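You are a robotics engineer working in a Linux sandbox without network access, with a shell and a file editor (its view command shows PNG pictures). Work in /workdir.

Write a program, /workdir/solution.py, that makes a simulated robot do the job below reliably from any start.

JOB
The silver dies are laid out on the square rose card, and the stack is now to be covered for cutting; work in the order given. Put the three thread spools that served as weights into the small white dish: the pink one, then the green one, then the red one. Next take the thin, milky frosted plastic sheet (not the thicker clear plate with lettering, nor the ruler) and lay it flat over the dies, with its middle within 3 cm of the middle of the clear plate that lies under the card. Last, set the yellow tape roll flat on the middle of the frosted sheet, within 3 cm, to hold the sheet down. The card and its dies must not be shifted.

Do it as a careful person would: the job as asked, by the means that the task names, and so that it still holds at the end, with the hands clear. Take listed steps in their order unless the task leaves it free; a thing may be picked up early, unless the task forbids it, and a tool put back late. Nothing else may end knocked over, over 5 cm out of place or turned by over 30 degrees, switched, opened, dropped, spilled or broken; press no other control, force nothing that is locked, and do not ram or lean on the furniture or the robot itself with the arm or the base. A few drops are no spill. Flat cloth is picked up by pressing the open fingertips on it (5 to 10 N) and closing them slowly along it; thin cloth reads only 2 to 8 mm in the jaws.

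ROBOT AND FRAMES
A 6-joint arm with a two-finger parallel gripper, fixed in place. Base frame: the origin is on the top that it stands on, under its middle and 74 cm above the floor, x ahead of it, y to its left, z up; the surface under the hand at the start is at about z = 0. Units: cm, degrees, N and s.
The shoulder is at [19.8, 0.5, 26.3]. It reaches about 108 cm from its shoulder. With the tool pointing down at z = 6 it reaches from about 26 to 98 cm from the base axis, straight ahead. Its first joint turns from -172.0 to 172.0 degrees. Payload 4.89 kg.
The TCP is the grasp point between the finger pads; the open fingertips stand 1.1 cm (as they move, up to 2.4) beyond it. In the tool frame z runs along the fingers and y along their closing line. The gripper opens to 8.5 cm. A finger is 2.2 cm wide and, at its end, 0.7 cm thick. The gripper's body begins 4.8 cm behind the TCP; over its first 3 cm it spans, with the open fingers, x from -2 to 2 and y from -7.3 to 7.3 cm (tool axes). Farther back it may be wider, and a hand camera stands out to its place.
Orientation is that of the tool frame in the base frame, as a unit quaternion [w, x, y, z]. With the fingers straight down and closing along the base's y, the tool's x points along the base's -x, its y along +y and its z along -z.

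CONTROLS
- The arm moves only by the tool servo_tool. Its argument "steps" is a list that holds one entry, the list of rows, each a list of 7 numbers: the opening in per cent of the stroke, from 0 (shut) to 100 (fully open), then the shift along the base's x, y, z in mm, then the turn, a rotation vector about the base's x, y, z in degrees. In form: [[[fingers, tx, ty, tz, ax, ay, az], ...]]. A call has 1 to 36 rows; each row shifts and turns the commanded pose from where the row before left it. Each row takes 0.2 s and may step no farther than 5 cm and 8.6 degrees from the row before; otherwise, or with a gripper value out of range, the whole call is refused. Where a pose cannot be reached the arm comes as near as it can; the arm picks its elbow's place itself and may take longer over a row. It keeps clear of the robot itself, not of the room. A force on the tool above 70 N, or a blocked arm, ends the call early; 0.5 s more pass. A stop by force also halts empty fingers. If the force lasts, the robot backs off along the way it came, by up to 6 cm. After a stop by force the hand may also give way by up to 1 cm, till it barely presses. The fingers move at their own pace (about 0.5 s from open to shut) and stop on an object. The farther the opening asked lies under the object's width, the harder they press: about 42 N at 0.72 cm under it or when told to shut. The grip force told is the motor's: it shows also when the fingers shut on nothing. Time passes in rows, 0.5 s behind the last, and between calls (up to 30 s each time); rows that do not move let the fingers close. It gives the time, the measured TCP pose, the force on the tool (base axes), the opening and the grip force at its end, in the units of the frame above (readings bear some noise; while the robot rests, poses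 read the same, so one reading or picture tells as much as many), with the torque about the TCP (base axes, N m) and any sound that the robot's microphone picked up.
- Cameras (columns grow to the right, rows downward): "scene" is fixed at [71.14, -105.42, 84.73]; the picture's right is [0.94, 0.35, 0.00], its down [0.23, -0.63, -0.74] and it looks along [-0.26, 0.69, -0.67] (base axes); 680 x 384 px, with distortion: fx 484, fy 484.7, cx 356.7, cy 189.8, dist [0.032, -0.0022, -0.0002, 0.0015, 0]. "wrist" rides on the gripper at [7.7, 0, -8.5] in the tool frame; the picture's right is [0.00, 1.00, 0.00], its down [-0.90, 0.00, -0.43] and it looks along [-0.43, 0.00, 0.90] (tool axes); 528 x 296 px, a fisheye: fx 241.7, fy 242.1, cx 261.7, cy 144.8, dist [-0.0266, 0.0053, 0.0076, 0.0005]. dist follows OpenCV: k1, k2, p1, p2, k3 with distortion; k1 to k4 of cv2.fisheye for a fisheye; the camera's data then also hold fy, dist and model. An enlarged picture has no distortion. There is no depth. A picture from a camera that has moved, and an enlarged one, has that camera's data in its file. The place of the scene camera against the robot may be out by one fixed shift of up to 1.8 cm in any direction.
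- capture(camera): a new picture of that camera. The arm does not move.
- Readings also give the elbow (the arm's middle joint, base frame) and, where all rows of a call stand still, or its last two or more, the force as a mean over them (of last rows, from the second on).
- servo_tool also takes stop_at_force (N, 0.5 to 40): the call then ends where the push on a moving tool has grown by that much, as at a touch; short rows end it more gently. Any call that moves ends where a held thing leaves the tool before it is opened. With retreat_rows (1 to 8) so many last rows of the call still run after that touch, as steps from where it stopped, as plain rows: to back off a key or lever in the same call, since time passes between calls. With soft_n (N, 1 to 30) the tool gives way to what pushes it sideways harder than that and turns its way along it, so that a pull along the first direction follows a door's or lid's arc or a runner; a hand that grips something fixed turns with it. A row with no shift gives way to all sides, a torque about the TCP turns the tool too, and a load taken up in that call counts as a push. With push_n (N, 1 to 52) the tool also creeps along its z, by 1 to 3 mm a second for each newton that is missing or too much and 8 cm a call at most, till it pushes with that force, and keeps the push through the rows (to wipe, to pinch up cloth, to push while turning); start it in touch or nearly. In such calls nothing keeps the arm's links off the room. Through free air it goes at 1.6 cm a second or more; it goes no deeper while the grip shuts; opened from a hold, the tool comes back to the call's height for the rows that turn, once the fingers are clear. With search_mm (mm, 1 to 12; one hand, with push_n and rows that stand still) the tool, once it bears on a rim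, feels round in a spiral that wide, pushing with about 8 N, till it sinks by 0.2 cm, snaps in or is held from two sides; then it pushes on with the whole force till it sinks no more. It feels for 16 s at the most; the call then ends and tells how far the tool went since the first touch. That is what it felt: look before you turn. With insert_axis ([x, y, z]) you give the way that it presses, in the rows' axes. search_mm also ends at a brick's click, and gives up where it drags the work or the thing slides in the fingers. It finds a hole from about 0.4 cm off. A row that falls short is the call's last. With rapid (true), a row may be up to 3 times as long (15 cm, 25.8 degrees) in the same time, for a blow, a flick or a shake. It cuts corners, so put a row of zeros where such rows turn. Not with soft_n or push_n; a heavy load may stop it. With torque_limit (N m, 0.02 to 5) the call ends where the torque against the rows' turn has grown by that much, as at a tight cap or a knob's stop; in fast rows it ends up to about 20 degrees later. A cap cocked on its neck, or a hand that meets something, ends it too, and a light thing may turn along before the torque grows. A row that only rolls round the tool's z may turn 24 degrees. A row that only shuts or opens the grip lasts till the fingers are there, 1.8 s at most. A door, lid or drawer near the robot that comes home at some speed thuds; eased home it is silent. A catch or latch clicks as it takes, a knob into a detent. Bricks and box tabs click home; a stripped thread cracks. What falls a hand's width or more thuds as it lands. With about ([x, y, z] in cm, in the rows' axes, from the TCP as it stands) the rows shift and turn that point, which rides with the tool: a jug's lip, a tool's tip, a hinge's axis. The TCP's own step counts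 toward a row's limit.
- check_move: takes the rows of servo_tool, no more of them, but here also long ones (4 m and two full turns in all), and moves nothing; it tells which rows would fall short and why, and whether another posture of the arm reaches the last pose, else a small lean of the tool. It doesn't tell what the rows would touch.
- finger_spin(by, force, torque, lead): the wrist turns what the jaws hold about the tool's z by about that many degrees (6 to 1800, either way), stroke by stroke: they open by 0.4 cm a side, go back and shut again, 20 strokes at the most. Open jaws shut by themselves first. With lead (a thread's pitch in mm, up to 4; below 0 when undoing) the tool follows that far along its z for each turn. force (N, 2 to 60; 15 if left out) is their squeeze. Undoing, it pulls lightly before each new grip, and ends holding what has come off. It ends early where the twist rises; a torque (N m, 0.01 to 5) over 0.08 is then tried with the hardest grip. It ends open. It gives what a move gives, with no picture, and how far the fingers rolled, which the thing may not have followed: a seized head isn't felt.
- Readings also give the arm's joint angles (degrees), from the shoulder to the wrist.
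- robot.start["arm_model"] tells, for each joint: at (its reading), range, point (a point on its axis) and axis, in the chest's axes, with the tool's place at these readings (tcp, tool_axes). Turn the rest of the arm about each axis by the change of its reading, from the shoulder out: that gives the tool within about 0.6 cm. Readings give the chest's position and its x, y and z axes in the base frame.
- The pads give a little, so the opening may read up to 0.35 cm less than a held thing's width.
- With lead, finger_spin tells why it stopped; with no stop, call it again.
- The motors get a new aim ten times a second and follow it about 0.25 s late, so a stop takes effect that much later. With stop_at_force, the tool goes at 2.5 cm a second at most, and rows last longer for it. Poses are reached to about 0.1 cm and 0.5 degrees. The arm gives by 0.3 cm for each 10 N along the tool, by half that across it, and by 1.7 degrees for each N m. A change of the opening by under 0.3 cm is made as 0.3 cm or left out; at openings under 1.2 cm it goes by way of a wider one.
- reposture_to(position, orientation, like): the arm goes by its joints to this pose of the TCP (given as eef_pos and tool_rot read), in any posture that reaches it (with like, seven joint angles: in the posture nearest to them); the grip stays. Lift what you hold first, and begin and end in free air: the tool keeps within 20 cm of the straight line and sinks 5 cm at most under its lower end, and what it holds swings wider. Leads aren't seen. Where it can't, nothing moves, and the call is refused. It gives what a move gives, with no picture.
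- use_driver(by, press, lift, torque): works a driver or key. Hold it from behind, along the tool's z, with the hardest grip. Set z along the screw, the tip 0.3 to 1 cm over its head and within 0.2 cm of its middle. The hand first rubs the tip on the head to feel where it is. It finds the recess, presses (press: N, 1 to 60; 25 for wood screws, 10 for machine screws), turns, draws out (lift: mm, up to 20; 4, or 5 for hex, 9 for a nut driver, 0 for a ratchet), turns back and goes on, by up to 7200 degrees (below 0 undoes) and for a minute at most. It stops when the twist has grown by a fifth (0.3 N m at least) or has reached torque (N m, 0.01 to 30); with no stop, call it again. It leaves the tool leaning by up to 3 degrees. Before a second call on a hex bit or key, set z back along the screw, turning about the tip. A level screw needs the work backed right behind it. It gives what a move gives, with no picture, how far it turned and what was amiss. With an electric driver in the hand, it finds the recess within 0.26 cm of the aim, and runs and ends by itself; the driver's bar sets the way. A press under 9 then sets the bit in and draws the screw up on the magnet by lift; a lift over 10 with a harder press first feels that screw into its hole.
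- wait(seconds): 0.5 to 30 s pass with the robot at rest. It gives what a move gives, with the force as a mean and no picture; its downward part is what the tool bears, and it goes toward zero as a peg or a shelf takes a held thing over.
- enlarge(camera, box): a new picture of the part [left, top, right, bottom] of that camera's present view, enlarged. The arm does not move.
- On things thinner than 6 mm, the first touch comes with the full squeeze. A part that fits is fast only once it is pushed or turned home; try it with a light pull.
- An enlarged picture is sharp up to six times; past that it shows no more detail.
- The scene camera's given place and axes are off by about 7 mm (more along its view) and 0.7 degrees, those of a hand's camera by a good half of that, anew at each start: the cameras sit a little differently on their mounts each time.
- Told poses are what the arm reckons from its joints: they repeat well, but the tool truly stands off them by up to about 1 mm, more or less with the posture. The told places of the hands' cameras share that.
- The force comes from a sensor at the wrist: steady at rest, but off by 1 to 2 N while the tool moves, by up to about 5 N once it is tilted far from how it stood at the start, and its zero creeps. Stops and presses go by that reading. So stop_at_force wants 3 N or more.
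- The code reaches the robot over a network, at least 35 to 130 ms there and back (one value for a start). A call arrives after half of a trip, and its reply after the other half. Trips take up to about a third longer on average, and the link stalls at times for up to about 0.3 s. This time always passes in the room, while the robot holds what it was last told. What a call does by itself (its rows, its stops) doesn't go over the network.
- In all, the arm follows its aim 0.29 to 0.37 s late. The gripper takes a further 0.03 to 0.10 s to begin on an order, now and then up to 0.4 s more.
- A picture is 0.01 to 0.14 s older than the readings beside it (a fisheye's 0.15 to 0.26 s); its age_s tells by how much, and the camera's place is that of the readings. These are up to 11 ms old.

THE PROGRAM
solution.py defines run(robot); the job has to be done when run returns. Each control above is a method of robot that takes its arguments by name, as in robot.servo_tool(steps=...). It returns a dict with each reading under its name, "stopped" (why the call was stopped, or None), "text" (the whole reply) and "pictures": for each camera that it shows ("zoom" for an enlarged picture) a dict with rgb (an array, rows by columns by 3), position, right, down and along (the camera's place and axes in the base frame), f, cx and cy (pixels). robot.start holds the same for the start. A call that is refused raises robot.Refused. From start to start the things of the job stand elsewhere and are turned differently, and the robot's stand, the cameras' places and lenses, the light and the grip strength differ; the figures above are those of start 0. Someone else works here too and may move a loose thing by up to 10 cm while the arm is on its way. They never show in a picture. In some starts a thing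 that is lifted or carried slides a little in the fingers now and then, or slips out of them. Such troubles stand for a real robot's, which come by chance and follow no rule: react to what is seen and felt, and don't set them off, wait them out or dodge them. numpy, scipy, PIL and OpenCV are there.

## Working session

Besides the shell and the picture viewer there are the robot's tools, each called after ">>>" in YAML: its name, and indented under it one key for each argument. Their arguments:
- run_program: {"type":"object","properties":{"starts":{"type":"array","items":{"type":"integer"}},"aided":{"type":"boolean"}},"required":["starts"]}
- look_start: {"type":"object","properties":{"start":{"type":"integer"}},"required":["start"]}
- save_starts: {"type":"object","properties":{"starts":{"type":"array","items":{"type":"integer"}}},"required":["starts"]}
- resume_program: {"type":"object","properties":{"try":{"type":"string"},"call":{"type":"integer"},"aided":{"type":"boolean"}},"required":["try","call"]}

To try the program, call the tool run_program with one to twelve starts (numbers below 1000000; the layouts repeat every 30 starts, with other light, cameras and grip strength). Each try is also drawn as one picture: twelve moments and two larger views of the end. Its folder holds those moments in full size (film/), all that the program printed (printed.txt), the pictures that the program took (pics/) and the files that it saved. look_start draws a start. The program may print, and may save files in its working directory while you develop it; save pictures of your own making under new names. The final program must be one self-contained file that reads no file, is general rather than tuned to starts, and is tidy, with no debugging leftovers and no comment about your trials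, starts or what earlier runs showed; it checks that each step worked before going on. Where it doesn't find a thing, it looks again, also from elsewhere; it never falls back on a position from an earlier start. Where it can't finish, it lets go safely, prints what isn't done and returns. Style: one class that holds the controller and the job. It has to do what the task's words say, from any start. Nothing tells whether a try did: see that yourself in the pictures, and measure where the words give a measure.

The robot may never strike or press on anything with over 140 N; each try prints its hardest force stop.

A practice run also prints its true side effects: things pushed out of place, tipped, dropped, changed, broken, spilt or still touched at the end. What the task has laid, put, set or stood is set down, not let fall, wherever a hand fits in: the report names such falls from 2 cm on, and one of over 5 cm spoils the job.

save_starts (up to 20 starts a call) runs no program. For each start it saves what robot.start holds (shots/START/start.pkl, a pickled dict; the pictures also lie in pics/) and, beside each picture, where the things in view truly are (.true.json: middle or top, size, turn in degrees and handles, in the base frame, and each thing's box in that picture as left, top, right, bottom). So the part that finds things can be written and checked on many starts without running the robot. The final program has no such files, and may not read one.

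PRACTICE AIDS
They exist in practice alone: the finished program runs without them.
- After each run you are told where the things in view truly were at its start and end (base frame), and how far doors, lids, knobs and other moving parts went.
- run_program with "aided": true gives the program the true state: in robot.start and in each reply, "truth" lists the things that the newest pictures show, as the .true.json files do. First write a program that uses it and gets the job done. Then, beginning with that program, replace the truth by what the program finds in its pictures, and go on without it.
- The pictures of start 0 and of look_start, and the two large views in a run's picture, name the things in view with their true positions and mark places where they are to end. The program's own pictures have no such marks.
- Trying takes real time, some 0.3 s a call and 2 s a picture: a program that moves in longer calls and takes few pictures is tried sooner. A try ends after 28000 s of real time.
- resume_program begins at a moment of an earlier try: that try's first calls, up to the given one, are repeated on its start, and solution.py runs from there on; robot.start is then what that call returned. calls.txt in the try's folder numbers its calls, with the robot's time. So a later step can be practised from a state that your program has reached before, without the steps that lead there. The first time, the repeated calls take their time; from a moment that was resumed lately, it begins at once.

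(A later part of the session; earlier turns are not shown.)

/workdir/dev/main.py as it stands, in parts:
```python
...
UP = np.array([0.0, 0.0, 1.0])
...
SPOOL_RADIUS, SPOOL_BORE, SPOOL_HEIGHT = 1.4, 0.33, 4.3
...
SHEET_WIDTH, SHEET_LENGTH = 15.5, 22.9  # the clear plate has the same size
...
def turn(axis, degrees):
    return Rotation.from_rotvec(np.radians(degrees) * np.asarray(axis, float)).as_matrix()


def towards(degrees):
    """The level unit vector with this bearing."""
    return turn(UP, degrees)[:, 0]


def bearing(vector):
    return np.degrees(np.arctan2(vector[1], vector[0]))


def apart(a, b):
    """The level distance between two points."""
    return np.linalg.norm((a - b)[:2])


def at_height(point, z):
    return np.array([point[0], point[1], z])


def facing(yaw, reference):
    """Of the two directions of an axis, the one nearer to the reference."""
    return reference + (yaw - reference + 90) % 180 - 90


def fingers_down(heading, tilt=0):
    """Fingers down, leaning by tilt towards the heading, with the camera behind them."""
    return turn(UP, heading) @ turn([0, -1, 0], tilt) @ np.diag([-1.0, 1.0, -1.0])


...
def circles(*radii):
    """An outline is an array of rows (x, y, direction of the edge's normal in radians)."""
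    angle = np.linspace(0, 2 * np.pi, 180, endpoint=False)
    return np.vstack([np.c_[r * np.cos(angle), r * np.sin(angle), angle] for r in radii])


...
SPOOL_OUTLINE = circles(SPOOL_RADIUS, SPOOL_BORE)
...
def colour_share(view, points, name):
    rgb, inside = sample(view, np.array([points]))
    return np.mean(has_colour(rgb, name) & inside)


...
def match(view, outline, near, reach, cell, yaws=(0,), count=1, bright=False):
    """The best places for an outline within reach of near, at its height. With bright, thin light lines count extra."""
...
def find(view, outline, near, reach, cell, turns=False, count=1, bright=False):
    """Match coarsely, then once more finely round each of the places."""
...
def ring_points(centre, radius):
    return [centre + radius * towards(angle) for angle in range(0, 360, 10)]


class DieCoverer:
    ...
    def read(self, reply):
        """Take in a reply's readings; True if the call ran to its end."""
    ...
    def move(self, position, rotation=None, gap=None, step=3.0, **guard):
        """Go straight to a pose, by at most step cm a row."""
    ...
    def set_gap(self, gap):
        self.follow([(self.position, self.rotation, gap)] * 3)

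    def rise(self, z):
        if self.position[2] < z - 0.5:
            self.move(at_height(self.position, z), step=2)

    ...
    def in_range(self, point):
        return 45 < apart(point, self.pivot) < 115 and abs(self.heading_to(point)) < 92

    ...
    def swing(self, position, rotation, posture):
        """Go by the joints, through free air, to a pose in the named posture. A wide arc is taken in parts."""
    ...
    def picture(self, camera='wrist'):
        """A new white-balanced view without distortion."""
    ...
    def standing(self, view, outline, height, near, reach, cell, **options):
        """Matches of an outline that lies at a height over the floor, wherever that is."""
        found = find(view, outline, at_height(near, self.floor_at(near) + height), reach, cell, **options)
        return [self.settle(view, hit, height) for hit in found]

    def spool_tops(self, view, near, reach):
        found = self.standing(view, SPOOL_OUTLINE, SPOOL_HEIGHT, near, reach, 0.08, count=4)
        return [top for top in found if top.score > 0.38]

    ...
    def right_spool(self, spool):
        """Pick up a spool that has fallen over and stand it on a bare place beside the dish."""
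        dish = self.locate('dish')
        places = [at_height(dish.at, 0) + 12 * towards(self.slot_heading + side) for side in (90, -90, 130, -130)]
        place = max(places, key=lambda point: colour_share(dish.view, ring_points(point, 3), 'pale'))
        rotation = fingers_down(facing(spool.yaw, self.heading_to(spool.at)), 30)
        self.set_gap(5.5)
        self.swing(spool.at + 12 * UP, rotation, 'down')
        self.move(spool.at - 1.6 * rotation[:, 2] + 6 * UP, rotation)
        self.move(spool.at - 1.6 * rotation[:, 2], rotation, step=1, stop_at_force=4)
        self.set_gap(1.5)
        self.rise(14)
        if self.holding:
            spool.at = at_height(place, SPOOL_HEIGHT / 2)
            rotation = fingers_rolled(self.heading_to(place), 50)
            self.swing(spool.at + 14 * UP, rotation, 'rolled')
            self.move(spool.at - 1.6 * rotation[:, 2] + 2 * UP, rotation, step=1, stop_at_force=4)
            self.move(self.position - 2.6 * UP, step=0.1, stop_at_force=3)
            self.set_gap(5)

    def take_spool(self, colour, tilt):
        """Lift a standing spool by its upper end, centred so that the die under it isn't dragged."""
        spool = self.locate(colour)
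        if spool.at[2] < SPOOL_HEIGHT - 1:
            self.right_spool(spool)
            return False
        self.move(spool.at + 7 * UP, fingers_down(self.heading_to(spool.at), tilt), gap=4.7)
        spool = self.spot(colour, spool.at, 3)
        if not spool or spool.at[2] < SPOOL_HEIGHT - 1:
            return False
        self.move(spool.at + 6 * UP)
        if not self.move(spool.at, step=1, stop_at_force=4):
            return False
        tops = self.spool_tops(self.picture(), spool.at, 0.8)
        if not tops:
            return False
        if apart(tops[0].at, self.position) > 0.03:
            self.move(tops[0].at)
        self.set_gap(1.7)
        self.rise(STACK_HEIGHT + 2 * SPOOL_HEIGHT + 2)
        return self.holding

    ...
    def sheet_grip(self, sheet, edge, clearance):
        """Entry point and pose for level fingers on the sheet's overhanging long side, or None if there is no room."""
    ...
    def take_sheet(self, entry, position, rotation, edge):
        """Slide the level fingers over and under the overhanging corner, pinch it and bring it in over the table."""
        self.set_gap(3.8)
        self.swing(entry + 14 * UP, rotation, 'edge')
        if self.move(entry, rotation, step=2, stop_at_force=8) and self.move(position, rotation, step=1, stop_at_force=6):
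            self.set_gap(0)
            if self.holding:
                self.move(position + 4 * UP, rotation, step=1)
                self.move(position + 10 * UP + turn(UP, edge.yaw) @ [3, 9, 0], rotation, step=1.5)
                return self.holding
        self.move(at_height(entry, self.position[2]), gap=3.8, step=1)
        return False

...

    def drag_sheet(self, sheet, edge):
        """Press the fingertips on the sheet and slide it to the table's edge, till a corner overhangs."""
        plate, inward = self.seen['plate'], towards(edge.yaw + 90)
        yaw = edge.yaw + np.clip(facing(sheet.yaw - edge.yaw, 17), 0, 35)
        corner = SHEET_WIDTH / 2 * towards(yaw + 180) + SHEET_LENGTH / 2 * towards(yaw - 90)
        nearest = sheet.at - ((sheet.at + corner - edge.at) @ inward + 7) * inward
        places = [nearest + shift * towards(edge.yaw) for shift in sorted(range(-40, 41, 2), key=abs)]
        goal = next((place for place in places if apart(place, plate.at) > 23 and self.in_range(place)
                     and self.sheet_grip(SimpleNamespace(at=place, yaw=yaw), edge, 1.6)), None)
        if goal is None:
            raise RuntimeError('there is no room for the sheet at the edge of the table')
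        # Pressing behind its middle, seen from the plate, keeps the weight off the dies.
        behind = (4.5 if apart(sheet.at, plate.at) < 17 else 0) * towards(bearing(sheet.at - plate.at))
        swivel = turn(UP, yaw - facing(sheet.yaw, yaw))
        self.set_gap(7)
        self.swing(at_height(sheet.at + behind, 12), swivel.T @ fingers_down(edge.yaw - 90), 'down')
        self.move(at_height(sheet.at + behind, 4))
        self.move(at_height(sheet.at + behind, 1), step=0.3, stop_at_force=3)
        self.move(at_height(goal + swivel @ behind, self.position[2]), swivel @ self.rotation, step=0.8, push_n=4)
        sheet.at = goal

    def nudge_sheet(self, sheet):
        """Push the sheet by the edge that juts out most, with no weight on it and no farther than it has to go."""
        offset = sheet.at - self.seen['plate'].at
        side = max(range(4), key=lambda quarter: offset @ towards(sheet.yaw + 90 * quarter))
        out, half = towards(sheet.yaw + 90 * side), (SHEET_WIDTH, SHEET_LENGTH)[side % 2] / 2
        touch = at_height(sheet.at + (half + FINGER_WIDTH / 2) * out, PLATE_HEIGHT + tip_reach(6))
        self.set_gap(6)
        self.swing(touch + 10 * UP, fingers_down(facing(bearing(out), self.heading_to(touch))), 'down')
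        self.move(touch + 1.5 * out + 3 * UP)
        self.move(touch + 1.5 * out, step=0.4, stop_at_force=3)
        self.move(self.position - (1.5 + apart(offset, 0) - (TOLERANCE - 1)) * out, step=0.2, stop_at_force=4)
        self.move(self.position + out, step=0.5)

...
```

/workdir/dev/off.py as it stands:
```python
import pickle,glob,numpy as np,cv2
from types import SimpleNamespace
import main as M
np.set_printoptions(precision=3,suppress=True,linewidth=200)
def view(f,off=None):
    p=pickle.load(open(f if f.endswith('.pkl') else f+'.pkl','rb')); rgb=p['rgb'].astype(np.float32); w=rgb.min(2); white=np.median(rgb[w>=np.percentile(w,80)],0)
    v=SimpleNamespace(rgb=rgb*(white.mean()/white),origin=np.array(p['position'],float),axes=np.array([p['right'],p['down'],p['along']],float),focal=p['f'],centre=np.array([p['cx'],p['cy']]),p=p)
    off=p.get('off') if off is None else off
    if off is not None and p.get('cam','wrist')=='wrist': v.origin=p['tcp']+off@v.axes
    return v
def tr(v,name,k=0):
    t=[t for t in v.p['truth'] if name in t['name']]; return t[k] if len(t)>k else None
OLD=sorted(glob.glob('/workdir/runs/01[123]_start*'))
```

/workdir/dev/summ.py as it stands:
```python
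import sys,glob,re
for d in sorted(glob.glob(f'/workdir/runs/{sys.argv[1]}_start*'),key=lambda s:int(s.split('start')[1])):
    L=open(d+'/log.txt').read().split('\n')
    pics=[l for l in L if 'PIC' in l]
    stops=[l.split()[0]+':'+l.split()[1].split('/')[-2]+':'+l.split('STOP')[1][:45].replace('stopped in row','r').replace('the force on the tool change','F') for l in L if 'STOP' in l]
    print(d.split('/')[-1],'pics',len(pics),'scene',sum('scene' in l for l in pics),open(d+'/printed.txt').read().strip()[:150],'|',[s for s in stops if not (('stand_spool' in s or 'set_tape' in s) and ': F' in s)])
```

```bash
cd /workdir/runs && grep -n "right_spool/set_gap" 021_start35/log.txt | cut -c1-150; for s in 40; do echo == $s; awk '/cover_dies/{f=1} f' 022_start$s/log.txt | grep -v -E "find|MOVED (rose|single|double|leaf|low|pink|scored|rosebud)|SPOOLS" | cut -c1-170 | sed 's/cover_dies\///; s/_run_code\///' | head -70; done; grep -n -E "drag_sheet|MOVED (frosted|brown)" 020_start40/log.txt | cut -c1-170 | head -30
```

```text
101:51 clear_spools/take_spool/right_spool/set_gap 77.9 p [58.86, -21.79, 27.02] F [-1.4, -0.5, -0.6] gap 5.52 
105:55 clear_spools/take_spool/right_spool/set_gap 85.7 p [67.24, -25.03, 2.85] F [0.3, -0.6, -0.3] gap 2.76 
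114:60 clear_spools/take_spool/right_spool/set_gap 105.5 p [63.11, -26.76, 6.67] F [0.2, -1.5, 0.8] gap 5.04 
== 40
93 locate/places_to_look/hints/picture PIC scene
94 locate/look/swing 134.6 p [101.17, -13.49, 24.73] F [-0.2, 0.6, -0.4] gap 8.48 
95 locate/look/picture PIC wrist
   see sheet []
96 locate/look/swing 138.4 p [97.57, -26.72, 22.43] F [1.5, 1.0, -1.9] gap 8.51 
97 locate/look/picture PIC wrist
   see sheet []
98 locate/look/swing 142.6 p [62.13, -20.97, 27.04] F [0.7, 0.1, 0.3] gap 8.48 
99 locate/look/picture PIC wrist
   see sheet []
100 locate/look/swing 146.9 p [26.96, -60.05, 26.95] F [1.1, 0.1, 0.4] gap 8.48 
101 locate/look/picture PIC wrist
   see sheet [(array([ 22.54, -61.  ,   0.05]), 38.5, 0.47), (array([ 22.56, -61.01,   0.05]), 38.5, 0.69)]
102 take_sheet/set_gap 153.5 p [27.08, -59.98, 27.04] F [0.6, 0.1, -0.2] gap 3.76 
103 take_sheet/swing 156.4 p [17.11, -72.44, 14.02] F [4.5, 0.3, -5.4] gap 3.76 
104 take_sheet/move 162.7 p [17.19, -72.33, 0.06] F [4.3, -0.5, -5.1] gap 3.76 
105 take_sheet/move 165.4 p [22.26, -72.42, 0.03] F [3.6, -0.5, -5.8] gap 3.76 
106 take_sheet/set_gap 167.1 p [22.24, -72.43, 0.02] F [3.7, -0.5, -5.9] gap 0.07 
      MOVED frosted plastic shim ([22.6, -61.0, 0.1], 38.0, 0)
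107 take_sheet/move 168.7 p [22.34, -72.34, 4.1] F [3.7, -0.4, -6.3] gap 0.07 
      MOVED frosted plastic shim ([22.7, -60.9, 4.2], 38.0, 0)
108 take_sheet/move 171.0 p [25.32, -63.3, 10.06] F [4.1, -0.4, -6.0] gap 0.07 
      MOVED frosted plastic shim ([25.7, -51.8, 10.2], 38.0, 0)
   INJ [41.66, -56.63, 10.06] 8.51 None
   INJ [41.72, -56.63, 16.03] 0.0 None
109 lay_sheet/swing 178.3 p [57.46, -56.79, 11.98] F [1.8, 2.7, -5.1] gap 0.0 
      MOVED frosted plastic shim ([49.1, -49.1, 0.3], -1.0, 0)
110 lay_sheet/move 179.8 p [54.92, -56.74, 19.05] F [2.8, 4.4, -5.1] gap 0.0 
111 locate/look/set_gap 181.7 p [54.92, -56.76, 19.07] F [3.1, 4.4, -5.0] gap 8.48 
112 locate/look/swing 185.1 p [42.61, -53.04, 27.02] F [0.5, 0.6, -0.2] gap 8.48 
113 locate/look/picture PIC wrist
   see sheet [(array([ 49.03, -49.25,   0.05]), -1.0, 0.88)]
114 drag_sheet/set_gap 189.3 p [42.61, -53.02, 27.0] F [0.6, 0.8, -0.3] gap 7.0 
115 drag_sheet/swing 190.9 p [44.56, -49.54, 12.04] F [1.0, -0.5, 0.8] gap 7.0 
116 drag_sheet/move 192.2 p [44.52, -49.51, 3.97] F [0.4, -0.3, 0.7] gap 7.0 
117 drag_sheet/move 194.7 p [44.52, -49.53, 1.79] F [0.0, 0.0, 0.6] gap 7.0 STOP stopped in row 10: the force on the tool changed by as much as was ask
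118 drag_sheet/move 199.1 p [42.6, -64.15, 1.72] F [1.3, 2.9, 3.9] gap 7.03 
      MOVED frosted plastic shim ([47.1, -61.7, 0.3], 13.0, 1)
      MOVED brown non-stick liner ([58.8, -57.1, 0.0], 14.0, 0)
119 locate/look/rise/move 201.4 p [42.58, -64.16, 15.94] F [0.4, 0.2, -0.5] gap 7.0 
      MOVED frosted plastic shim ([47.1, -61.7, 0.3], 13.0, 0)
120 locate/look/set_gap 202.9 p [42.58, -64.16, 15.93] F [0.2, 0.1, -0.4] gap 8.48 
121 locate/look/swing 204.4 p [45.94, -62.13, 27.07] F [0.4, -0.1, -0.4] gap 8.48 
122 locate/look/picture PIC wrist
   see sheet [(array([ 47.21, -61.72,   0.05]), 13.0, 0.93)]
123 take_sheet/set_gap 208.3 p [45.93, -62.15, 27.04] F [0.5, -0.2, 0.1] gap 3.8 
124 take_sheet/swing 211.2 p [38.07, -72.4, 14.04] F [4.7, -0.2, -5.3] gap 3.8 
125 take_sheet/move 216.9 p [38.12, -72.4, 2.69] F [3.4, 0.3, -3.1] gap 3.83 STOP stopped in row 7: the force on the tool changed by as much as was aske
126 take_sheet/move 217.7 p [38.11, -72.4, 2.74] F [3.6, 0.1, -2.3] gap 3.83 
127 locate/look/rise/move 219.8 p [38.17, -72.43, 15.83] F [4.0, -0.7, -5.8] gap 3.8 
128 locate/look/set_gap 221.3 p [38.17, -72.39, 15.79] F [4.3, -0.5, -6.1] gap 8.51 
129 locate/look/swing 224.1 p [46.12, -60.02, 27.02] F [0.9, 0.7, -0.1] gap 8.51 
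130 locate/look/picture PIC wrist
   see sheet [(array([ 47.16, -61.79,   0.05]), 13.0, 0.92)]
131 take_sheet/set_gap 227.9 p [46.11, -60.02, 27.01] F [0.9, 0.6, 0.1] gap 3.8 
132 take_sheet/swing 230.7 p [38.14, -72.77, 14.02] F [4.3, -0.7, -6.4] gap 3.8 
133 take_sheet/move 236.3 p [38.11, -72.76, 2.9] F [4.5, 0.0, -2.9] gap 3.8 STOP stopped in row 7: the force on the tool changed by as much as was aske
134 take_sheet/move 237.2 p [38.14, -72.79, 2.89] F [2.8, 0.9, -2.8] gap 3.8 
      MOVED brown non-stick liner ([58.9, -57.1, 0.0], 14.0, 0)
135 locate/look/rise/move 239.2 p [38.18, -72.82, 15.92] F [4.3, -0.6, -6.2] gap 3.8 
      MOVED frosted plastic shim ([47.2, -61.7, 0.3], 13.0, 0)
136 locate/look/set_gap 240.9 p [38.21, -72.78, 15.91] F [4.1, -0.6, -6.0] gap 8.48 
137 locate/look/swing 243.8 p [46.05, -60.13, 27.05] F [0.7, 0.0, 0.2] gap 8.48 
138 locate/look/picture PIC wrist
   see sheet [(array([ 47.21, -61.81,   0.05]), 13.0, 0.91)]
139 take_sheet/set_gap 247.9 p [46.04, -60.14, 27.03] F [0.6, 0.1, 0.4] gap 3.8 
140 take_sheet/swing 250.8 p [38.07, -72.43, 14.07] F [4.1, -0.5, -5.6] gap 3.8 
141 take_sheet/move 256.4 p [38.07, -72.39, 2.75] F [3.8, -0.2, -4.0] gap 3.83 STOP stopped in row 8: the force on the tool changed by as much as was aske
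142 take_sheet/move 257.3 p [38.06, -72.37, 2.83] F [3.0, -2.1, -2.9] gap 3.8 
143 locate/look/rise/move 259.4 p [38.11, -72.38, 15.86] F [3.7, -0.4, -6.0] gap 3.8 
223:      MOVED frosted plastic shim ([22.6, -61.0, 0.1], 38.0, 0)
225:      MOVED frosted plastic shim ([22.6, -61.0, 4.1], 38.0, 0)
227:      MOVED frosted plastic shim ([25.7, -51.9, 10.2], 38.0, 0)
231:      MOVED frosted plastic shim ([46.7, -48.9, 0.2], 2.0, 1)
239:118 cover_dies/drag_sheet/set_gap 184.6 p [42.69, -53.02, 27.02] F [0.3, -0.8, -0.3] gap 6.04 
240:119 _run_code/cover_dies/drag_sheet/swing 186.6 p [42.25, -49.07, 12.47] F [0.8, -0.5, 0.6] gap 6.04 
241:120 cover_dies/drag_sheet/move 187.8 p [42.32, -49.2, 4.48] F [0.5, 0.2, 0.3] gap 6.04 
242:121 cover_dies/drag_sheet/move 190.6 p [42.33, -49.13, 1.97] F [0.6, -0.3, 0.6] gap 6.04 STOP stopped in row 11: the force on the tool changed by as much as was ask
243:122 cover_dies/drag_sheet/move 195.4 p [35.19, -63.41, 1.84] F [1.9, 2.0, 5.9] gap 6.07 
244:      MOVED frosted plastic shim ([38.2, -58.9, 0.2], 55.0, 1)
246:      MOVED brown non-stick liner ([61.5, -47.6, 0.0], 0.0, 0)
259:127 cover_dies/drag_sheet/set_gap 206.0 p [37.69, -58.94, 26.99] F [0.9, -0.2, -0.2] gap 6.04 
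260:128 _run_code/cover_dies/drag_sheet/swing 208.6 p [34.06, -60.64, 12.48] F [0.3, -0.2, 0.9] gap 6.04 
261:129 cover_dies/drag_sheet/move 209.8 p [34.05, -60.61, 4.5] F [0.6, -0.4, -0.3] gap 6.04 
262:130 cover_dies/drag_sheet/move 212.7 p [34.08, -60.63, 1.92] F [0.8, -0.1, 1.0] gap 6.04 STOP stopped in row 12: the force on the tool changed by as much as was ask
263:131 cover_dies/drag_sheet/move 215.0 p [33.72, -61.07, 1.91] F [0.1, 1.5, 4.4] gap 6.07 
264:      MOVED frosted plastic shim ([38.3, -59.0, 0.2], 55.0, 1)
274:136 cover_dies/drag_sheet/set_gap 224.9 p [37.3, -58.99, 27.0] F [0.3, 0.4, -0.6] gap 6.04 
275:137 _run_code/cover_dies/drag_sheet/swing 227.4 p [34.19, -60.74, 12.47] F [0.8, -0.4, 0.3] gap 6.04 
276:138 cover_dies/drag_sheet/move 228.7 p [34.29, -60.81, 4.47] F [0.5, -0.6, 0.5] gap 6.04 
277:139 cover_dies/drag_sheet/move 231.5 p [34.17, -60.81, 1.9] F [0.8, -0.5, 1.8] gap 6.04 STOP stopped in row 11: the force on the tool changed by as much as was ask
278:140 cover_dies/drag_sheet/move 233.7 p [33.83, -61.12, 1.9] F [0.6, 2.0, 5.4] gap 6.07 
279:      MOVED frosted plastic shim ([38.4, -59.1, 0.2], 55.0, 1)
281:      MOVED brown non-stick liner ([61.6, -47.6, 0.0], 0.0, 0)
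289:145 cover_dies/drag_sheet/set_gap 243.6 p [37.43, -58.96, 26.99] F [1.0, 0.5, -0.8] gap 6.04 
290:146 _run_code/cover_dies/drag_sheet/swing 246.2 p [34.31, -60.91, 12.52] F [1.0, 0.4, 0.5] gap 6.04 
291:147 cover_dies/drag_sheet/move 247.4 p [34.33, -60.92, 4.44] F [0.9, -0.1, 0.1] gap 6.04 
292:148 cover_dies/drag_sheet/move 250.3 p [34.35, -60.94, 1.89] F [0.5, -0.1, 1.1] gap 6.04 STOP stopped in row 11: the force on the tool changed by as much as was ask
293:149 cover_dies/drag_sheet/move 252.5 p [33.94, -61.01, 1.87] F [-0.3, 1.4, 6.5] gap 6.07 
294:      MOVED frosted plastic shim ([38.5, -59.1, 0.2], 55.0, 1)
```

```bash
cd /workdir/dev && python3 - <<'E'
s=open('main.py').read()
def rep(a,b):
    global s
    assert s.count(a)==1,(s.count(a),a)
    s=s.replace(a,b)
a=s.index("    def drag_sheet("); b=s.index("    def nudge_sheet(")
s=s[:a]+'''    def drag_sheet(self, sheet, edge):
        """Press the fingertips on the sheet and slide it to the table's edge, till a corner overhangs."""
        plate, inward, yaw = self.seen['plate'], towards(edge.yaw + 90), edge.yaw + 35
        corner = SHEET_WIDTH / 2 * towards(yaw + 180) + SHEET_LENGTH / 2 * towards(yaw - 90)
        nearest = sheet.at - ((sheet.at + corner - edge.at) @ inward + 7) * inward
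        places = [nearest + shift * towards(edge.yaw) for shift in sorted(range(-40, 41, 2), key=abs)]
        goal = next((place for place in places if apart(place, plate.at) > 38 and self.in_range(place)
                     and self.sheet_grip(SimpleNamespace(at=place, yaw=yaw), edge, 1.6)), None)
        # Pressed onto the mat, the sheet would drag the whole stack along.
        away = towards(facing(sheet.yaw, bearing(sheet.at - plate.at)))
        press = next((shift * away for shift in (0, 3, 6)
                      if colour_share(sheet.view, ring_points(sheet.at + shift * away, 3), 'pale') > 0.7), None)
        if goal is None or press is None:
            raise RuntimeError('the sheet cannot be brought to the edge of the table')
        swivel = turn(UP, yaw - facing(sheet.yaw, yaw))
        self.set_gap(6)
        self.swing(at_height(sheet.at + press, 12), fingers_down(facing(sheet.yaw, edge.yaw - 20)), 'down')
        self.move(at_height(sheet.at + press, 4))
        self.move(at_height(sheet.at + press, 1), step=0.3, stop_at_force=3)
        self.move(at_height(goal + swivel @ press, self.position[2]), swivel @ self.rotation, step=0.8, push_n=6)
        sheet.at = goal

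'''+s[b:]
rep('''    def spool_tops(self, view, near, reach):
        found = self.standing(view, SPOOL_OUTLINE, SPOOL_HEIGHT, near, reach, 0.08, count=4)
        return [top for top in found if top.score > 0.38]''','''    def spool_tops(self, view, near, reach, score=0.38):
        found = self.standing(view, SPOOL_OUTLINE, SPOOL_HEIGHT, near, reach, 0.08, count=4)
        return [top for top in found if top.score > score]''')
rep("self.spool_tops(self.picture(), spool.at, 0.8)","self.spool_tops(self.picture(), spool.at, 0.8, 0.25)")
rep('''        self.set_gap(1.5)
        self.rise(14)
        if self.holding:
''','''        self.set_gap(0)
        self.rise(14)
        if self.holding:
''')
open('main.py','w').write(s)
E
cat > cases.py <<'E'
CASES = {66.6: [('sheet', 32, -57, 0)],
         64.0: [('spool', 2, .6, (0, 8.4)), ('sheet', 37, -60, -4)],
         75.2: [('spool', 3, .55, (-3, 7.8)), ('sheet', 30, -62, 8), ('tape', .72)],
         84.6: [('spool', 1, .6, (-3, 7.8)), ('sheet', 24, -60, 0)]}
E
cat main.py hook.py inj.py cases.py > ../solution.py; python3 -c "import main"
cat > ev.py <<'E'
import sys,glob,re
# condensed story of a run
for d in sorted(glob.glob(f'/workdir/runs/{sys.argv[1]}_start*'),key=lambda s:int(s.split('start')[1])):
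    if len(sys.argv)>2 and d.split('start')[1] not in sys.argv[2:]: continue
    print('==',d[-12:],open(d+'/printed.txt').read().strip()[-110:]); last=None; pend={}
    for l in open(d+'/log.txt'):
        if 'MOVED' in l:
            m=re.match(r'\s+MOVED (.*?) \((.*)\)',l); pend[m[1].split()[0]+m[1].split()[-1]]=m[2]
        elif 'SPOOLS' in l: pend['sp']=re.sub(r'[()\s]','',l.split('SPOOLS')[1])
        elif re.match(r'\d+ ',l):
            k=[w for w in l.split()[1].split('/') if w in('right_spool','take_spool','stand_spool','take_sheet','lay_sheet','drag_sheet','nudge_sheet','take_tape','set_tape','check','let_go','spools_in_dish')]
            k=k[-1] if k else 'look'
            if k!=last:
                if last: print('  ',n,last,{a:b for a,b in pend.items() if a in('sp','frostedshim','washiroll','clearruler','brownliner','smalldish','pinkcard')} or '')
                last=k; n=l.split()[0]; pend={}
E
```

```text
(no output)
```

>>> run_program:
  starts: [30,35,36,40]
  aided: true

```text
start 30: the program ran to its end; ended at 214 s after 121 calls; force stops 0; side effects: none; picture: runs/023_start30/film.png
truly, at the start (base frame, cm): thread spool middle [62.7, -48.3, 2.8], turned 0.0 degrees; small white dish middle [66.6, -3.5, 1.8], turned -75.0 degrees; thread spool middle [69.1, -50.7, 2.8], turned 0.0 degrees; thread spool middle [66.3, -41.0, 2.8], turned 0.0 degrees; frosted plastic shim middle [22.6, -61.0, 0.0], turned 38.0 degrees; stack of plate, topper and dies top [64.9, -48.2, 0.7], turned -1.0 degrees; washi tape roll middle [88.3, -35.8, 0.8], turned 122.0 degrees; clear grid ruler middle [27.6, -36.5, 0.1], turned 113.0 degrees; blue ball stylus middle [50.8, -20.6, 0.5], turned 3.0 degrees; double rose die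 middle [60.7, -42.2, 0.6], turned -2.0 degrees; brown non-stick liner middle [61.6, -47.6, 0.0], turned 0.0 degrees; pink silicone mat middle [63.7, -44.2, 0.1], turned 0.0 degrees; rose spray die middle [62.9, -48.0, 0.6], turned -2.0 degrees
truly, at the end (base frame, cm): thread spool middle [68.2, -2.7, 2.9], turned 37.0 degrees; small white dish middle [66.6, -3.5, 1.8], turned -75.0 degrees; thread spool middle [66.6, -5.1, 2.9], turned 66.0 degrees; thread spool middle [65.3, -2.6, 2.9], turned 2.0 degrees; frosted plastic shim middle [67.3, -47.1, 0.7], turned -9.0 degrees; stack of plate, topper and dies top [64.9, -48.2, 0.7], turned -1.0 degrees; washi tape roll middle [67.4, -47.1, 1.5], turned 122.0 degrees; pink rose topper card middle [64.9, -46.1, 0.6], turned -2.0 degrees; rosebud die middle [69.8, -45.8, 0.6], turned -2.0 degrees; rose spray die middle [62.9, -48.0, 0.6], turned -2.0 degrees; scored cutting plate middle [64.9, -48.2, 0.4], turned -1.0 degrees; single rose die middle [66.4, -41.0, 0.6], turned -2.0 degrees; pink silicone mat middle [63.7, -44.2, 0.1], turned 0.0 degrees; leaf trio die middle [70.7, -42.4, 0.6], turned -1.0 degrees; rose and bud die middle [68.8, -50.6, 0.6], turned -2.0 degrees; double rose die middle [60.7, -42.2, 0.6], turned -2.0 degrees
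Done.

start 35: the program ran to its end; ended at 129 s after 82 calls; force stops 0; side effects: none; picture: runs/023_start35/film.png
truly, at the start (base frame, cm): thread spool middle [62.7, -48.3, 2.8], turned 0.0 degrees; small white dish middle [64.0, -5.5, 1.8], turned 114.0 degrees; thread spool middle [69.1, -50.7, 2.8], turned 0.0 degrees; thread spool middle [66.3, -41.0, 2.8], turned 0.0 degrees; frosted plastic shim middle [22.6, -61.0, 0.0], turned 38.0 degrees; stack of plate, topper and dies top [64.9, -48.2, 0.7], turned -1.0 degrees; washi tape roll middle [93.5, -41.4, 0.8], turned 31.0 degrees; clear grid ruler middle [27.6, -36.5, 0.1], turned 113.0 degrees; blue ball stylus middle [50.8, -20.6, 0.5], turned 3.0 degrees; double rose die middle [60.7, -42.2, 0.6], turned -2.0 degrees; brown non-stick liner middle [61.6, -47.6, 0.0], turned 0.0 degrees; pink silicone mat middle [63.7, -44.2, 0.1], turned 0.0 degrees; rose spray die middle [62.9, -48.0, 0.6], turned -2.0 degrees; single rose die middle [66.4, -41.0, 0.6], turned -2.0 degrees; pink rose topper card middle [64.9, -46.1, 0.6], turned -2.0 degrees; scored cutting plate middle [64.9, -48.2, 0.4], turned -1.0 degrees
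truly, at the end (base frame, cm): thread spool middle [65.5, -4.8, 2.9], turned 39.0 degrees; small white dish middle [64.0, -5.5, 1.8], turned 114.0 degrees; thread spool middle [64.7, 6.2, 2.2], turned -24.0 degrees; thread spool middle [66.3, -41.0, 2.8], turned 0.0 degrees; frosted plastic shim middle [22.6, -61.0, 0.0], turned 38.0 degrees; stack of plate, topper and dies top [64.9, -48.2, 0.7], turned -1.0 degrees; washi tape roll middle [93.5, -41.4, 0.8], turned 31.0 degrees; blue ball stylus middle [50.8, -20.6, 0.5], turned 3.0 degrees
Not done: putting the spools into the dish, laying the sheet on the dies, setting the tape roll on the sheet, the last check (the green spool could not be put into the dish).

start 36: the program ran to its end; ended at 282 s after 174 calls; force stops 0; side effects: none; picture: runs/023_start36/film.png
truly, at the start (base frame, cm): thread spool middle [62.7, -48.3, 2.8], turned 0.0 degrees; small white dish middle [75.2, -17.4, 1.8], turned 87.0 degrees; thread spool middle [69.1, -50.7, 2.8], turned 0.0 degrees; thread spool middle [66.3, -41.0, 2.8], turned 0.0 degrees; frosted plastic shim middle [22.6, -61.0, 0.0], turned 38.0 degrees; stack of plate, topper and dies top [64.9, -48.2, 0.7], turned -1.0 degrees; washi tape roll middle [93.0, -34.7, 0.8], turned 11.0 degrees; clear grid ruler middle [27.6, -36.5, 0.1], turned 113.0 degrees; blue ball stylus middle [50.8, -20.6, 0.5], turned 3.0 degrees; double rose die middle [60.7, -42.2, 0.6], turned -2.0 degrees; brown non-stick liner middle [61.6, -47.6, 0.0], turned 0.0 degrees; pink silicone mat middle [63.7, -44.2, 0.1], turned 0.0 degrees; rose spray die middle [62.9, -48.0, 0.6], turned -2.0 degrees
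truly, at the end (base frame, cm): thread spool middle [76.9, -17.0, 2.9], turned 27.0 degrees; small white dish middle [75.2, -17.4, 1.8], turned 87.0 degrees; thread spool middle [74.9, -19.0, 2.9], turned 55.0 degrees; thread spool middle [73.9, -16.2, 2.9], turned 173.0 degrees; frosted plastic shim middle [67.4, -46.4, 0.7], turned -12.0 degrees; stack of plate, topper and dies top [64.9, -48.2, 0.7], turned -1.0 degrees; washi tape roll middle [67.3, -47.5, 1.5], turned 13.0 degrees; pink rose topper card middle [64.9, -46.1, 0.6], turned -2.0 degrees; rose spray die middle [62.9, -48.0, 0.6], turned -2.0 degrees; rosebud die middle [69.6, -45.8, 0.6], turned -2.0 degrees; scored cutting plate middle [64.9, -48.2, 0.4], turned -1.0 degrees; single rose die middle [66.4, -41.0, 0.6], turned -2.0 degrees; pink silicone mat middle [63.7, -44.2, 0.1], turned 0.0 degrees; rose and bud die middle [68.9, -50.2, 0.6], turned 4.0 degrees; double rose die middle [60.7, -42.2, 0.6], turned -2.0 degrees; leaf trio die middle [70.5, -41.8, 0.6], turned 2.0 degrees
Not done: the last check (the sheet or the roll is out of place).

start 40: the program ran to its end; ended at 322 s after 197 calls; force stops 0; side effects: none; picture: runs/023_start40/film.png
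truly, at the start (base frame, cm): thread spool middle [62.7, -48.3, 2.8], turned 0.0 degrees; small white dish middle [84.6, -8.9, 1.8], turned 67.0 degrees; thread spool middle [69.1, -50.7, 2.8], turned 0.0 degrees; thread spool middle [66.3, -41.0, 2.8], turned 0.0 degrees; frosted plastic shim middle [22.6, -61.0, 0.0], turned 38.0 degrees; stack of plate, topper and dies top [64.9, -48.2, 0.7], turned -1.0 degrees; washi tape roll middle [90.9, -51.5, 0.8], turned -39.0 degrees; clear grid ruler middle [27.6, -36.5, 0.1], turned 113.0 degrees; blue ball stylus middle [50.8, -20.6, 0.5], turned 3.0 degrees; double rose die middle [60.7, -42.2, 0.6], turned -2.0 degrees
truly, at the end (base frame, cm): thread spool middle [86.5, -8.0, 2.9], turned -116.0 degrees; small white dish middle [84.9, -8.7, 1.8], turned 69.0 degrees; thread spool middle [84.8, -10.3, 2.9], turned 65.0 degrees; thread spool middle [83.7, -7.8, 2.9], turned -4.0 degrees; frosted plastic shim middle [66.8, -46.9, 0.7], turned -7.0 degrees; stack of plate, topper and dies top [64.9, -48.2, 0.7], turned -1.0 degrees; washi tape roll middle [66.7, -46.8, 1.5], turned -40.0 degrees; pink rose topper card middle [64.9, -46.1, 0.6], turned -2.0 degrees; rose spray die middle [62.9, -48.0, 0.6], turned -2.0 degrees; rosebud die middle [69.3, -45.8, 0.6], turned -2.0 degrees; scored cutting plate middle [64.9, -48.2, 0.4], turned -1.0 degrees; single rose die middle [66.5, -40.9, 0.6], turned -2.0 degrees; pink silicone mat middle [63.7, -44.2, 0.1], turned 0.0 degrees; double rose die middle [60.6, -42.2, 0.6], turned -2.0 degrees; leaf trio die middle [70.7, -42.4, 0.6], turned 0.0 degrees; rose and bud die middle [68.9, -50.6, 0.6], turned -2.0 degrees
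truly, parts that move: cutter power button slides from 0 (shut) to 2 (open) mm: -0 at the start, -0 to -0 on the way, -0 at the end; cutter pause button slides from 0 (shut) to 2 (open) mm: -0 at the start, -0 to -0 on the way, -0 at the end
Done.
```

```bash
cd /workdir/dev && python3 ev.py 023 | cut -c1-220; python3 summ.py 023 | cut -c1-600
```

```text
== /023_start30 Done.
   1 look {'sp': '[[62.7,-48.3,2.8],0,[69.1,-50.7,2.8],0,[66.3,-41.0,2.8],0]'}
   9 take_spool {'sp': '[[62.7,-48.3,9.1],0,[69.1,-50.7,2.8],0,[66.3,-41.0,2.8],0]'}
   19 stand_spool {'sp': '[[68.2,-2.7,2.9],0,[69.1,-50.7,2.8],0,[66.3,-41.0,2.8],0]'}
   27 spools_in_dish 
   31 take_spool {'sp': '[[68.2,-2.7,2.9],0,[69.1,-50.8,9.0],1,[66.3,-41.0,2.8],0]'}
   41 stand_spool {'sp': '[[68.2,-2.7,2.9],0,[66.6,-5.1,2.9],0,[66.3,-41.0,2.8],0]'}
   49 spools_in_dish 
   53 take_spool {'sp': '[[68.2,-2.7,2.9],0,[66.6,-5.1,2.9],0,[66.3,-41.0,9.0],0]'}
   63 stand_spool {'sp': '[[68.2,-2.7,2.9],0,[66.6,-5.1,2.9],0,[65.3,-2.6,2.9],0]'}
   71 spools_in_dish 
   75 look 
   79 take_sheet {'frostedshim': '[25.7, -51.9, 10.1], 38.0, 0'}
   86 lay_sheet {'frostedshim': '[67.3, -47.1, 0.7], -9.0, 0'}
   94 look 
   100 take_tape 
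   107 set_tape {'washiroll': '[67.4, -47.1, 1.5], 122.0, 0'}
   113 look 
== /023_start35 the dies, setting the tape roll on the sheet, the last check (the green spool could not be put into the dish).
   1 look {'sp': '[[62.7,-48.3,2.8],0,[69.1,-50.7,2.8],0,[66.3,-41.0,2.8],0]'}
   7 take_spool {'sp': '[[62.7,-48.2,9.1],1,[69.1,-50.7,2.8],0,[66.3,-41.0,2.8],0]'}
   16 stand_spool {'sp': '[[65.5,-4.8,2.9],0,[69.1,-50.7,2.8],0,[66.3,-41.0,2.8],0]'}
   24 spools_in_dish 
   28 take_spool {'sp': '[[65.5,-4.8,2.9],0,[69.2,-50.7,9.0],1,[66.3,-41.0,2.8],0]'}
   38 stand_spool {'sp': '[[65.5,-4.8,2.9],0,[65.8,-24.8,1.4],90,[66.3,-41.0,2.8],0]'}
   39 spools_in_dish 
   43 take_spool 
   48 right_spool {'sp': '[[65.5,-4.8,2.9],0,[64.7,6.2,2.2],180,[66.3,-41.0,2.8],0]'}
   60 take_spool 
== /023_start36 Not done: the last check (the sheet or the roll is out of place).
   1 look {'sp': '[[62.7,-48.3,2.8],0,[69.1,-50.7,2.8],0,[66.3,-41.0,2.8],0]'}
   7 take_spool {'sp': '[[62.7,-48.3,9.1],1,[69.1,-50.7,2.8],0,[66.3,-41.0,2.8],0]'}
   16 stand_spool {'sp': '[[76.9,-17.0,2.9],0,[69.1,-50.7,2.8],0,[66.3,-41.0,2.8],0]'}
   24 spools_in_dish 
   28 take_spool {'sp': '[[76.9,-17.0,2.9],0,[69.1,-50.8,9.1],0,[66.3,-41.0,2.8],0]'}
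   38 stand_spool {'sp': '[[76.9,-17.0,2.9],0,[74.9,-18.9,2.9],0,[66.3,-41.0,2.8],0]'}
   46 spools_in_dish 
   50 take_spool {'sp': '[[76.9,-17.0,2.9],0,[74.9,-18.9,2.9],0,[66.3,-41.0,9.0],1]'}
   59 stand_spool {'sp': '[[76.9,-17.0,2.9],0,[74.9,-18.9,2.9],0,[66.1,-32.0,2.4],180]'}
   60 spools_in_dish 
   64 take_spool {'sp': '[[76.9,-17.0,2.9],0,[74.9,-18.9,2.9],0,[63.8,-34.0,9.4],179]'}
   85 stand_spool {'sp': '[[76.9,-17.0,2.9],0,[74.9,-19.0,2.9],0,[73.9,-16.2,2.9],180]'}
   93 spools_in_dish 
   97 look 
   101 take_sheet {'frostedshim': '[25.8, -51.9, 10.1], 38.0, 0'}
   108 lay_sheet {'frostedshim': '[69.4, -47.8, 0.7], -14.0, 0'}
   116 look 
   119 nudge_sheet {'frostedshim': '[66.9, -47.2, 0.7], -14.0, 0'}
   125 look 
   132 take_tape 
   139 set_tape {'washiroll': '[75.5, -43.1, 1.5], 13.0, 0'}
   141 look 
   147 take_tape {'frostedshim': '[67.5, -46.5, 1.2], -12.0, 6', 'washiroll': '[75.7, -43.3, 1.4], 14.0, 4'}
   154 set_tape {'frostedshim': '[67.4, -46.4, 0.7], -12.0, 0', 'washiroll': '[67.3, -47.5, 1.5], 13.0, 0'}
   160 look 
== /023_start40 Done.
   1 look {'sp': '[[62.7,-48.3,2.8],0,[69.1,-50.7,2.8],0,[66.3,-41.0,2.8],0]'}
   7 take_spool {'sp': '[[62.7,-48.3,9.0],0,[69.1,-50.7,2.8],0,[66.3,-41.0,2.8],0]'}
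   17 stand_spool {'sp': '[[67.2,-25.1,1.4],90,[69.1,-50.7,2.8],0,[66.3,-41.0,2.8],0]'}
   18 spools_in_dish 
   22 take_spool 
   31 right_spool {'sp': '[[85.8,2.9,2.2],0,[69.1,-50.7,2.8],0,[66.3,-41.0,2.8],0]'}
   43 take_spool {'sp': '[[85.7,2.9,9.2],0,[69.1,-50.7,2.8],0,[66.3,-41.0,2.8],0]'}
   55 stand_spool {'sp': '[[86.2,-8.4,3.0],6,[69.1,-50.7,2.8],0,[66.3,-41.0,2.8],0]', 'smalldish': '[84.7, -8.9, 1.8], 67.0, 0'}
   63 spools_in_dish 
   67 take_spool {'sp': '[[86.2,-8.4,3.0],6,[69.1,-50.6,9.0],1,[66.3,-41.0,2.8],0]'}
   77 stand_spool {'sp': '[[86.4,-8.0,2.9],0,[84.8,-10.3,2.9],0,[66.3,-41.0,2.8],0]', 'smalldish': '[84.9, -8.7, 1.8], 69.0, 0'}
   94 spools_in_dish 
   98 take_spool {'sp': '[[86.4,-8.0,2.9],0,[84.8,-10.3,2.9],0,[66.3,-40.9,9.1],0]'}
   108 stand_spool {'sp': '[[86.5,-8.0,2.9],0,[84.8,-10.3,2.9],0,[83.7,-7.8,2.9],0]'}
   116 spools_in_dish 
   120 look 
   130 take_sheet {'frostedshim': '[25.6, -51.8, 10.3], 38.0, 0'}
   137 lay_sheet {'frostedshim': '[67.6, -47.0, 0.7], -7.0, 0'}
   145 look 
   148 nudge_sheet {'frostedshim': '[66.8, -46.9, 0.7], -7.0, 0'}
   154 look 
   161 take_tape {'washiroll': '[94.8, -47.1, 0.8], -40.0, 0'}
   168 look 
   172 take_tape {'washiroll': '[94.9, -47.1, 0.8], -40.0, 0'}
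   179 set_tape {'washiroll': '[66.7, -46.8, 1.5], -40.0, 0'}
   185 look 
023_start30 pics 34 scene 4 Done. | ['25:stand_spool: r 7: the force on the tool chan', '47:stand_spool: r 5: the force on the tool chan', '69:stand_spool: r 6: the force on the tool chan', '111:set_tape: r 16: the force on the tool cha']
023_start35 pics 24 scene 3 Not done: putting the spools into the dish, laying the sheet on the dies, setting the tape roll on the sheet, the last check (the green spool could no | ['22:stand_spool: r 4: the force on the tool chan', '58:right_spool: r 23: the force on the tool cha']
023_start36 pics 47 scene 5 Not done: the last check (the sheet or the roll is out of place). | ['22:stand_spool: r 7: the force on the tool chan', '44:stand_spool: r 7: the force on the tool chan', '72:take_spool: r 6: the force on the tool chan', '91:stand_spool: r 10: the force on the tool cha']
023_start40 pics 53 scene 5 Done. | ['41:right_spool: r 25: the force on the tool cha', '61:stand_spool: r 5: the force on the tool chan', '80:stand_spool: r 10: the force on the tool cha', '85:stand_spool: r 10: the force on the tool cha', '92:stand_spool: r 7: the force on the tool chan', '114:stand_spool: r 3: the force on the tool chan', '165:take_tape: r 9: the force on the tool chan', '183:set_tape: r 14: the force on the tool cha']
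```

```bash
cd /workdir/runs && awk '/^5[5-9] /{f=1} f' 023_start35/log.txt | cut -c1-190 | sed 's/clear_spools\///; s/_run_code\///' | head -40; grep -A14 "^85 " 023_start30/log.txt | cut -c1-170
```

```text
55 take_spool/right_spool/rise/move 86.3 p [65.02, -25.14, 14.0] F [0.5, -0.6, -0.5] gap 1.68 
      SPOOLS [([65.5, -4.8, 2.9], 0), ([65.7, -25.2, 12.6], 90), ([66.3, -41.0, 2.8], 0)]
56 take_spool/right_spool/swing 91.1 p [65.24, 6.18, 16.18] F [-0.7, -1.2, -1.2] gap 1.68 
      SPOOLS [([65.5, -4.8, 2.9], 0), ([66.5, 6.5, 15.3], 170), ([66.3, -41.0, 2.8], 0)]
57 take_spool/right_spool/move 96.3 p [64.0, 5.76, 5.12] F [0.1, -0.2, -0.7] gap 1.68 
      SPOOLS [([65.5, -4.8, 2.9], 0), ([65.3, 6.1, 4.2], 170), ([66.3, -41.0, 2.8], 0)]
58 take_spool/right_spool/move 101.5 p [64.02, 5.77, 3.22] F [0.4, 0.0, 0.0] gap 1.68 STOP stopped in row 23: the force on the tool changed by as much as was ask
      SPOOLS [([65.5, -4.8, 2.9], 0), ([65.3, 6.1, 2.3], 170), ([66.3, -41.0, 2.8], 0)]
59 take_spool/right_spool/set_gap 103.0 p [64.02, 5.77, 3.22] F [0.2, -0.3, -0.8] gap 5.04 
      SPOOLS [([65.5, -4.8, 2.9], 0), ([64.7, 6.2, 2.2], 180), ([66.3, -41.0, 2.8], 0)]
60 take_spool/locate/look/rise/move 105.2 p [63.97, 5.76, 16.03] F [-0.3, -0.9, -1.1] gap 5.04 
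61 take_spool/locate/look/set_gap 106.8 p [63.96, 5.79, 16.01] F [-0.2, -0.9, -0.9] gap 8.52 
62 take_spool/locate/look/swing 111.1 p [57.27, 5.3, 27.07] F [-0.2, -0.3, -0.8] gap 8.52 
63 take_spool/locate/look/picture PIC wrist
      find 1.4 [65.85 -5.29]0:0.90 [64.73  5.94]0:0.46 [63.47 -3.77]0:0.19 [62.51  6.01]0:0.14
   see green [(array([64.73,  5.94,  4.3 ]), 0.0, 0.46)]
64 take_spool/move 113.3 p [64.66, 5.95, 11.18] F [-0.6, 0.3, -0.3] gap 4.72 
65 take_spool/spot/picture PIC wrist
      find 1.4 [64.7   6.09]0:0.36 [63.66  6.18]0:0.24 [63.01  5.45]0:0.19 [62.86  6.45]0:0.18
   see green []
66 take_spool/locate/look/rise/move 114.9 p [64.62, 5.96, 16.03] F [0.4, 0.1, -0.9] gap 4.72 
67 take_spool/locate/look/set_gap 116.9 p [64.63, 5.95, 16.01] F [0.5, -0.2, -1.1] gap 8.52 
68 take_spool/locate/look/swing 118.2 p [56.76, 5.14, 27.0] F [0.1, -0.2, -0.7] gap 8.52 
69 take_spool/locate/look/picture PIC wrist
      find 1.4 [65.84 -5.29]0:0.89 [64.69  5.93]0:0.45 [63.32 -3.97]0:0.19 [62.85  6.  ]0:0.13
   see green [(array([64.69,  5.93,  4.3 ]), 0.0, 0.45)]
70 take_spool/move 120.5 p [64.71, 5.96, 11.29] F [-0.7, 0.1, -0.1] gap 4.72 
71 take_spool/spot/picture PIC wrist
      find 1.4 [64.74  6.12]0:0.36 [63.69  6.31]0:0.25 [63.03  5.5 ]0:0.19 [62.88  6.43]0:0.16
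   see green []
72 take_spool/locate/look/rise/move 122.0 p [64.67, 5.92, 15.99] F [-0.5, 0.4, -0.8] gap 4.72 
73 take_spool/locate/look/set_gap 123.6 p [64.68, 5.92, 15.99] F [-0.5, 0.3, -0.8] gap 8.52 
74 take_spool/locate/look/swing 124.9 p [56.7, 5.13, 26.97] F [-0.1, 0.3, -0.3] gap 8.52 
75 take_spool/locate/look/picture PIC wrist
      find 1.4 [65.84 -5.28]0:0.90 [64.7   5.94]0:0.45 [63.33 -3.91]0:0.19 [62.44  6.08]0:0.13
   see green [(array([64.7 ,  5.94,  4.3 ]), 0.0, 0.45)]
76 take_spool/move 127.2 p [64.7, 5.95, 11.33] F [-0.6, -0.1, 0.2] gap 4.72 
77 take_spool/spot/picture PIC wrist
      find 1.4 [64.72  6.12]0:0.35 [63.68  6.27]0:0.24 [62.98  5.54]0:0.19 [62.87  6.44]0:0.17
   see green []
85 cover_dies/take_sheet/move 143.2 p [25.23, -63.41, 10.08] F [2.2, 1.7, 1.6] gap 0.07 
      MOVED frosted plastic shim ([25.7, -51.9, 10.1], 38.0, 0)
   INJ [27.48, -57.02, 9.97] 8.53 None
   INJ [27.5, -57.02, 16.0] 0.07 None
86 _run_code/cover_dies/lay_sheet/swing 152.3 p [57.39, -56.93, 11.97] F [1.1, 1.9, 3.3] gap 0.07 
      MOVED frosted plastic shim ([67.4, -47.3, 12.0], -9.0, 0)
87 cover_dies/lay_sheet/move 154.5 p [57.86, -56.81, 8.34] F [1.6, 2.2, 3.2] gap 0.07 
      MOVED frosted plastic shim ([67.5, -47.2, 5.5], -9.0, 18)
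88 cover_dies/lay_sheet/move 156.5 p [57.85, -56.89, 5.57] F [1.3, 1.7, 4.2] gap 0.07 
      MOVED frosted plastic shim ([67.5, -47.3, 2.8], -9.0, 18)
89 cover_dies/lay_sheet 158.4 p [58.09, -56.91, 5.75] F [1.6, 1.4, 3.2] gap 1.48 
      MOVED frosted plastic shim ([67.5, -47.3, 2.6], -9.0, 15)
90 cover_dies/lay_sheet 161.2 p [58.57, -56.97, 5.96] F [1.3, 1.6, 2.8] gap 5.05 
      MOVED frosted plastic shim ([67.4, -47.2, 1.9], -9.0, 10)
91 cover_dies/lay_sheet 163.7 p [58.73, -57.04, 4.67] F [1.1, 2.0, 3.2] gap 5.05 
```

```bash
cd /workdir/dev && cat > t_top.py <<'E'
from off import *
from multiprocessing import Pool
R,B=M.SPOOL_RADIUS,M.SPOOL_BORE
O={1:M.circles(R,B),2:M.circles(R,R,B),3:M.circles(R,R,R,B)}
def one(f):
    v=view(f); out=[]; w=v.p['who']
    if v.p['cam']!='wrist' or not v.p['truth']: return out
    st='dish' if 'spools_in_dish' in w else 'far' if 'take_spool/locate' in w else 'mid' if 'take_spool/spot' in w else 'near' if w.endswith('take_spool/picture') else None
    if not st: return out
    T=[t for t in v.p['truth'] if 'spool' in t['name'] and (t['tilt']<10 or t['tilt']>170)]
    if not T: return out
    tcp=v.p['tcp']; c=tcp+(8*M.towards(M.bearing(tcp)) if st in('dish','far') else 0)
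    t=min(T,key=lambda t:M.apart(np.array(t['centre']),c)); p=np.array(t['centre'])+[0,0,2.15]
    if M.apart(p,c)>(12 if st in('dish','far') else 2): return out
    reach={'dish':4.6,'far':16,'mid':3,'near':.8}[st]
    for k,o in O.items():
        for h in M.find(v,o,p,reach,0.08,count=4):
            u=min(T,key=lambda t:M.apart(np.array(t['centre']),h.at)); d=M.apart(np.array(u['centre']),h.at)
            out.append((k,st,'clutter' if d>0.8 else 'flip' if u['tilt']>90 else 'true',float(h.score),d,f[-22:]))
    return out
fs=sorted(f for r in ('018','019','022','023') for f in glob.glob(f'/workdir/runs/{r}_start*/p*.pkl'))
with Pool(2) as P: A=[o for r in P.map(one,fs) for o in r]
for k in O:
  for st in ('dish','far','mid','near'):
    g=lambda kind:np.sort([a[3] for a in A if a[:3]==(k,st,kind)])
    print(k,st,'true',g('true')[:3],'flip',g('flip')[:2],'clutter',g('clutter')[-3:],'err',np.mean([a[4] for a in A if a[:3]==(k,st,'true')]).round(3))
E
time python3 t_top.py
```

```text
1 dish true [0.131 0.14  0.144] flip [0.388] clutter [0.2 0.2 0.9] err 0.205
1 far true [0.136 0.143 0.143] flip [0.401 0.407] clutter [0.681 0.687 0.694] err 0.196
1 mid true [0.715 0.719 0.721] flip [0.354 0.356] clutter [0.28  0.287 0.288] err 0.068
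1 near true [0.071 0.071 0.076] flip [0.085 0.104] clutter [0.198 0.202 0.206] err 0.454
2 dish true [0.121 0.131 0.142] flip [0.519] clutter [0.211 0.212 0.894] err 0.207
2 far true [0.567 0.569 0.57 ] flip [0.532 0.55 ] clutter [0.62  0.628 0.633] err 0.183
2 mid true [0.657 0.66  0.666] flip [0.473 0.475] clutter [0.306 0.308 0.317] err 0.07
2 near true [0.07  0.078 0.085] flip [0.083 0.107] clutter [0.197 0.206 0.209] err 0.43
3 dish true [0.118 0.138 0.147] flip [0.584] clutter [0.22  0.22  0.891] err 0.207
3 far true [0.537 0.538 0.543] flip [0.598 0.622] clutter [0.596 0.6   0.605] err 0.184
3 mid true [0.631 0.634 0.64 ] flip [0.532 0.534] clutter [0.324 0.326 0.332] err 0.072
3 near true [0.074 0.083 0.087] flip [0.096 0.113] clutter [0.201 0.211 0.211] err 0.412
real	1m2.310s
user	1m54.698s
sys	0m4.061s
```

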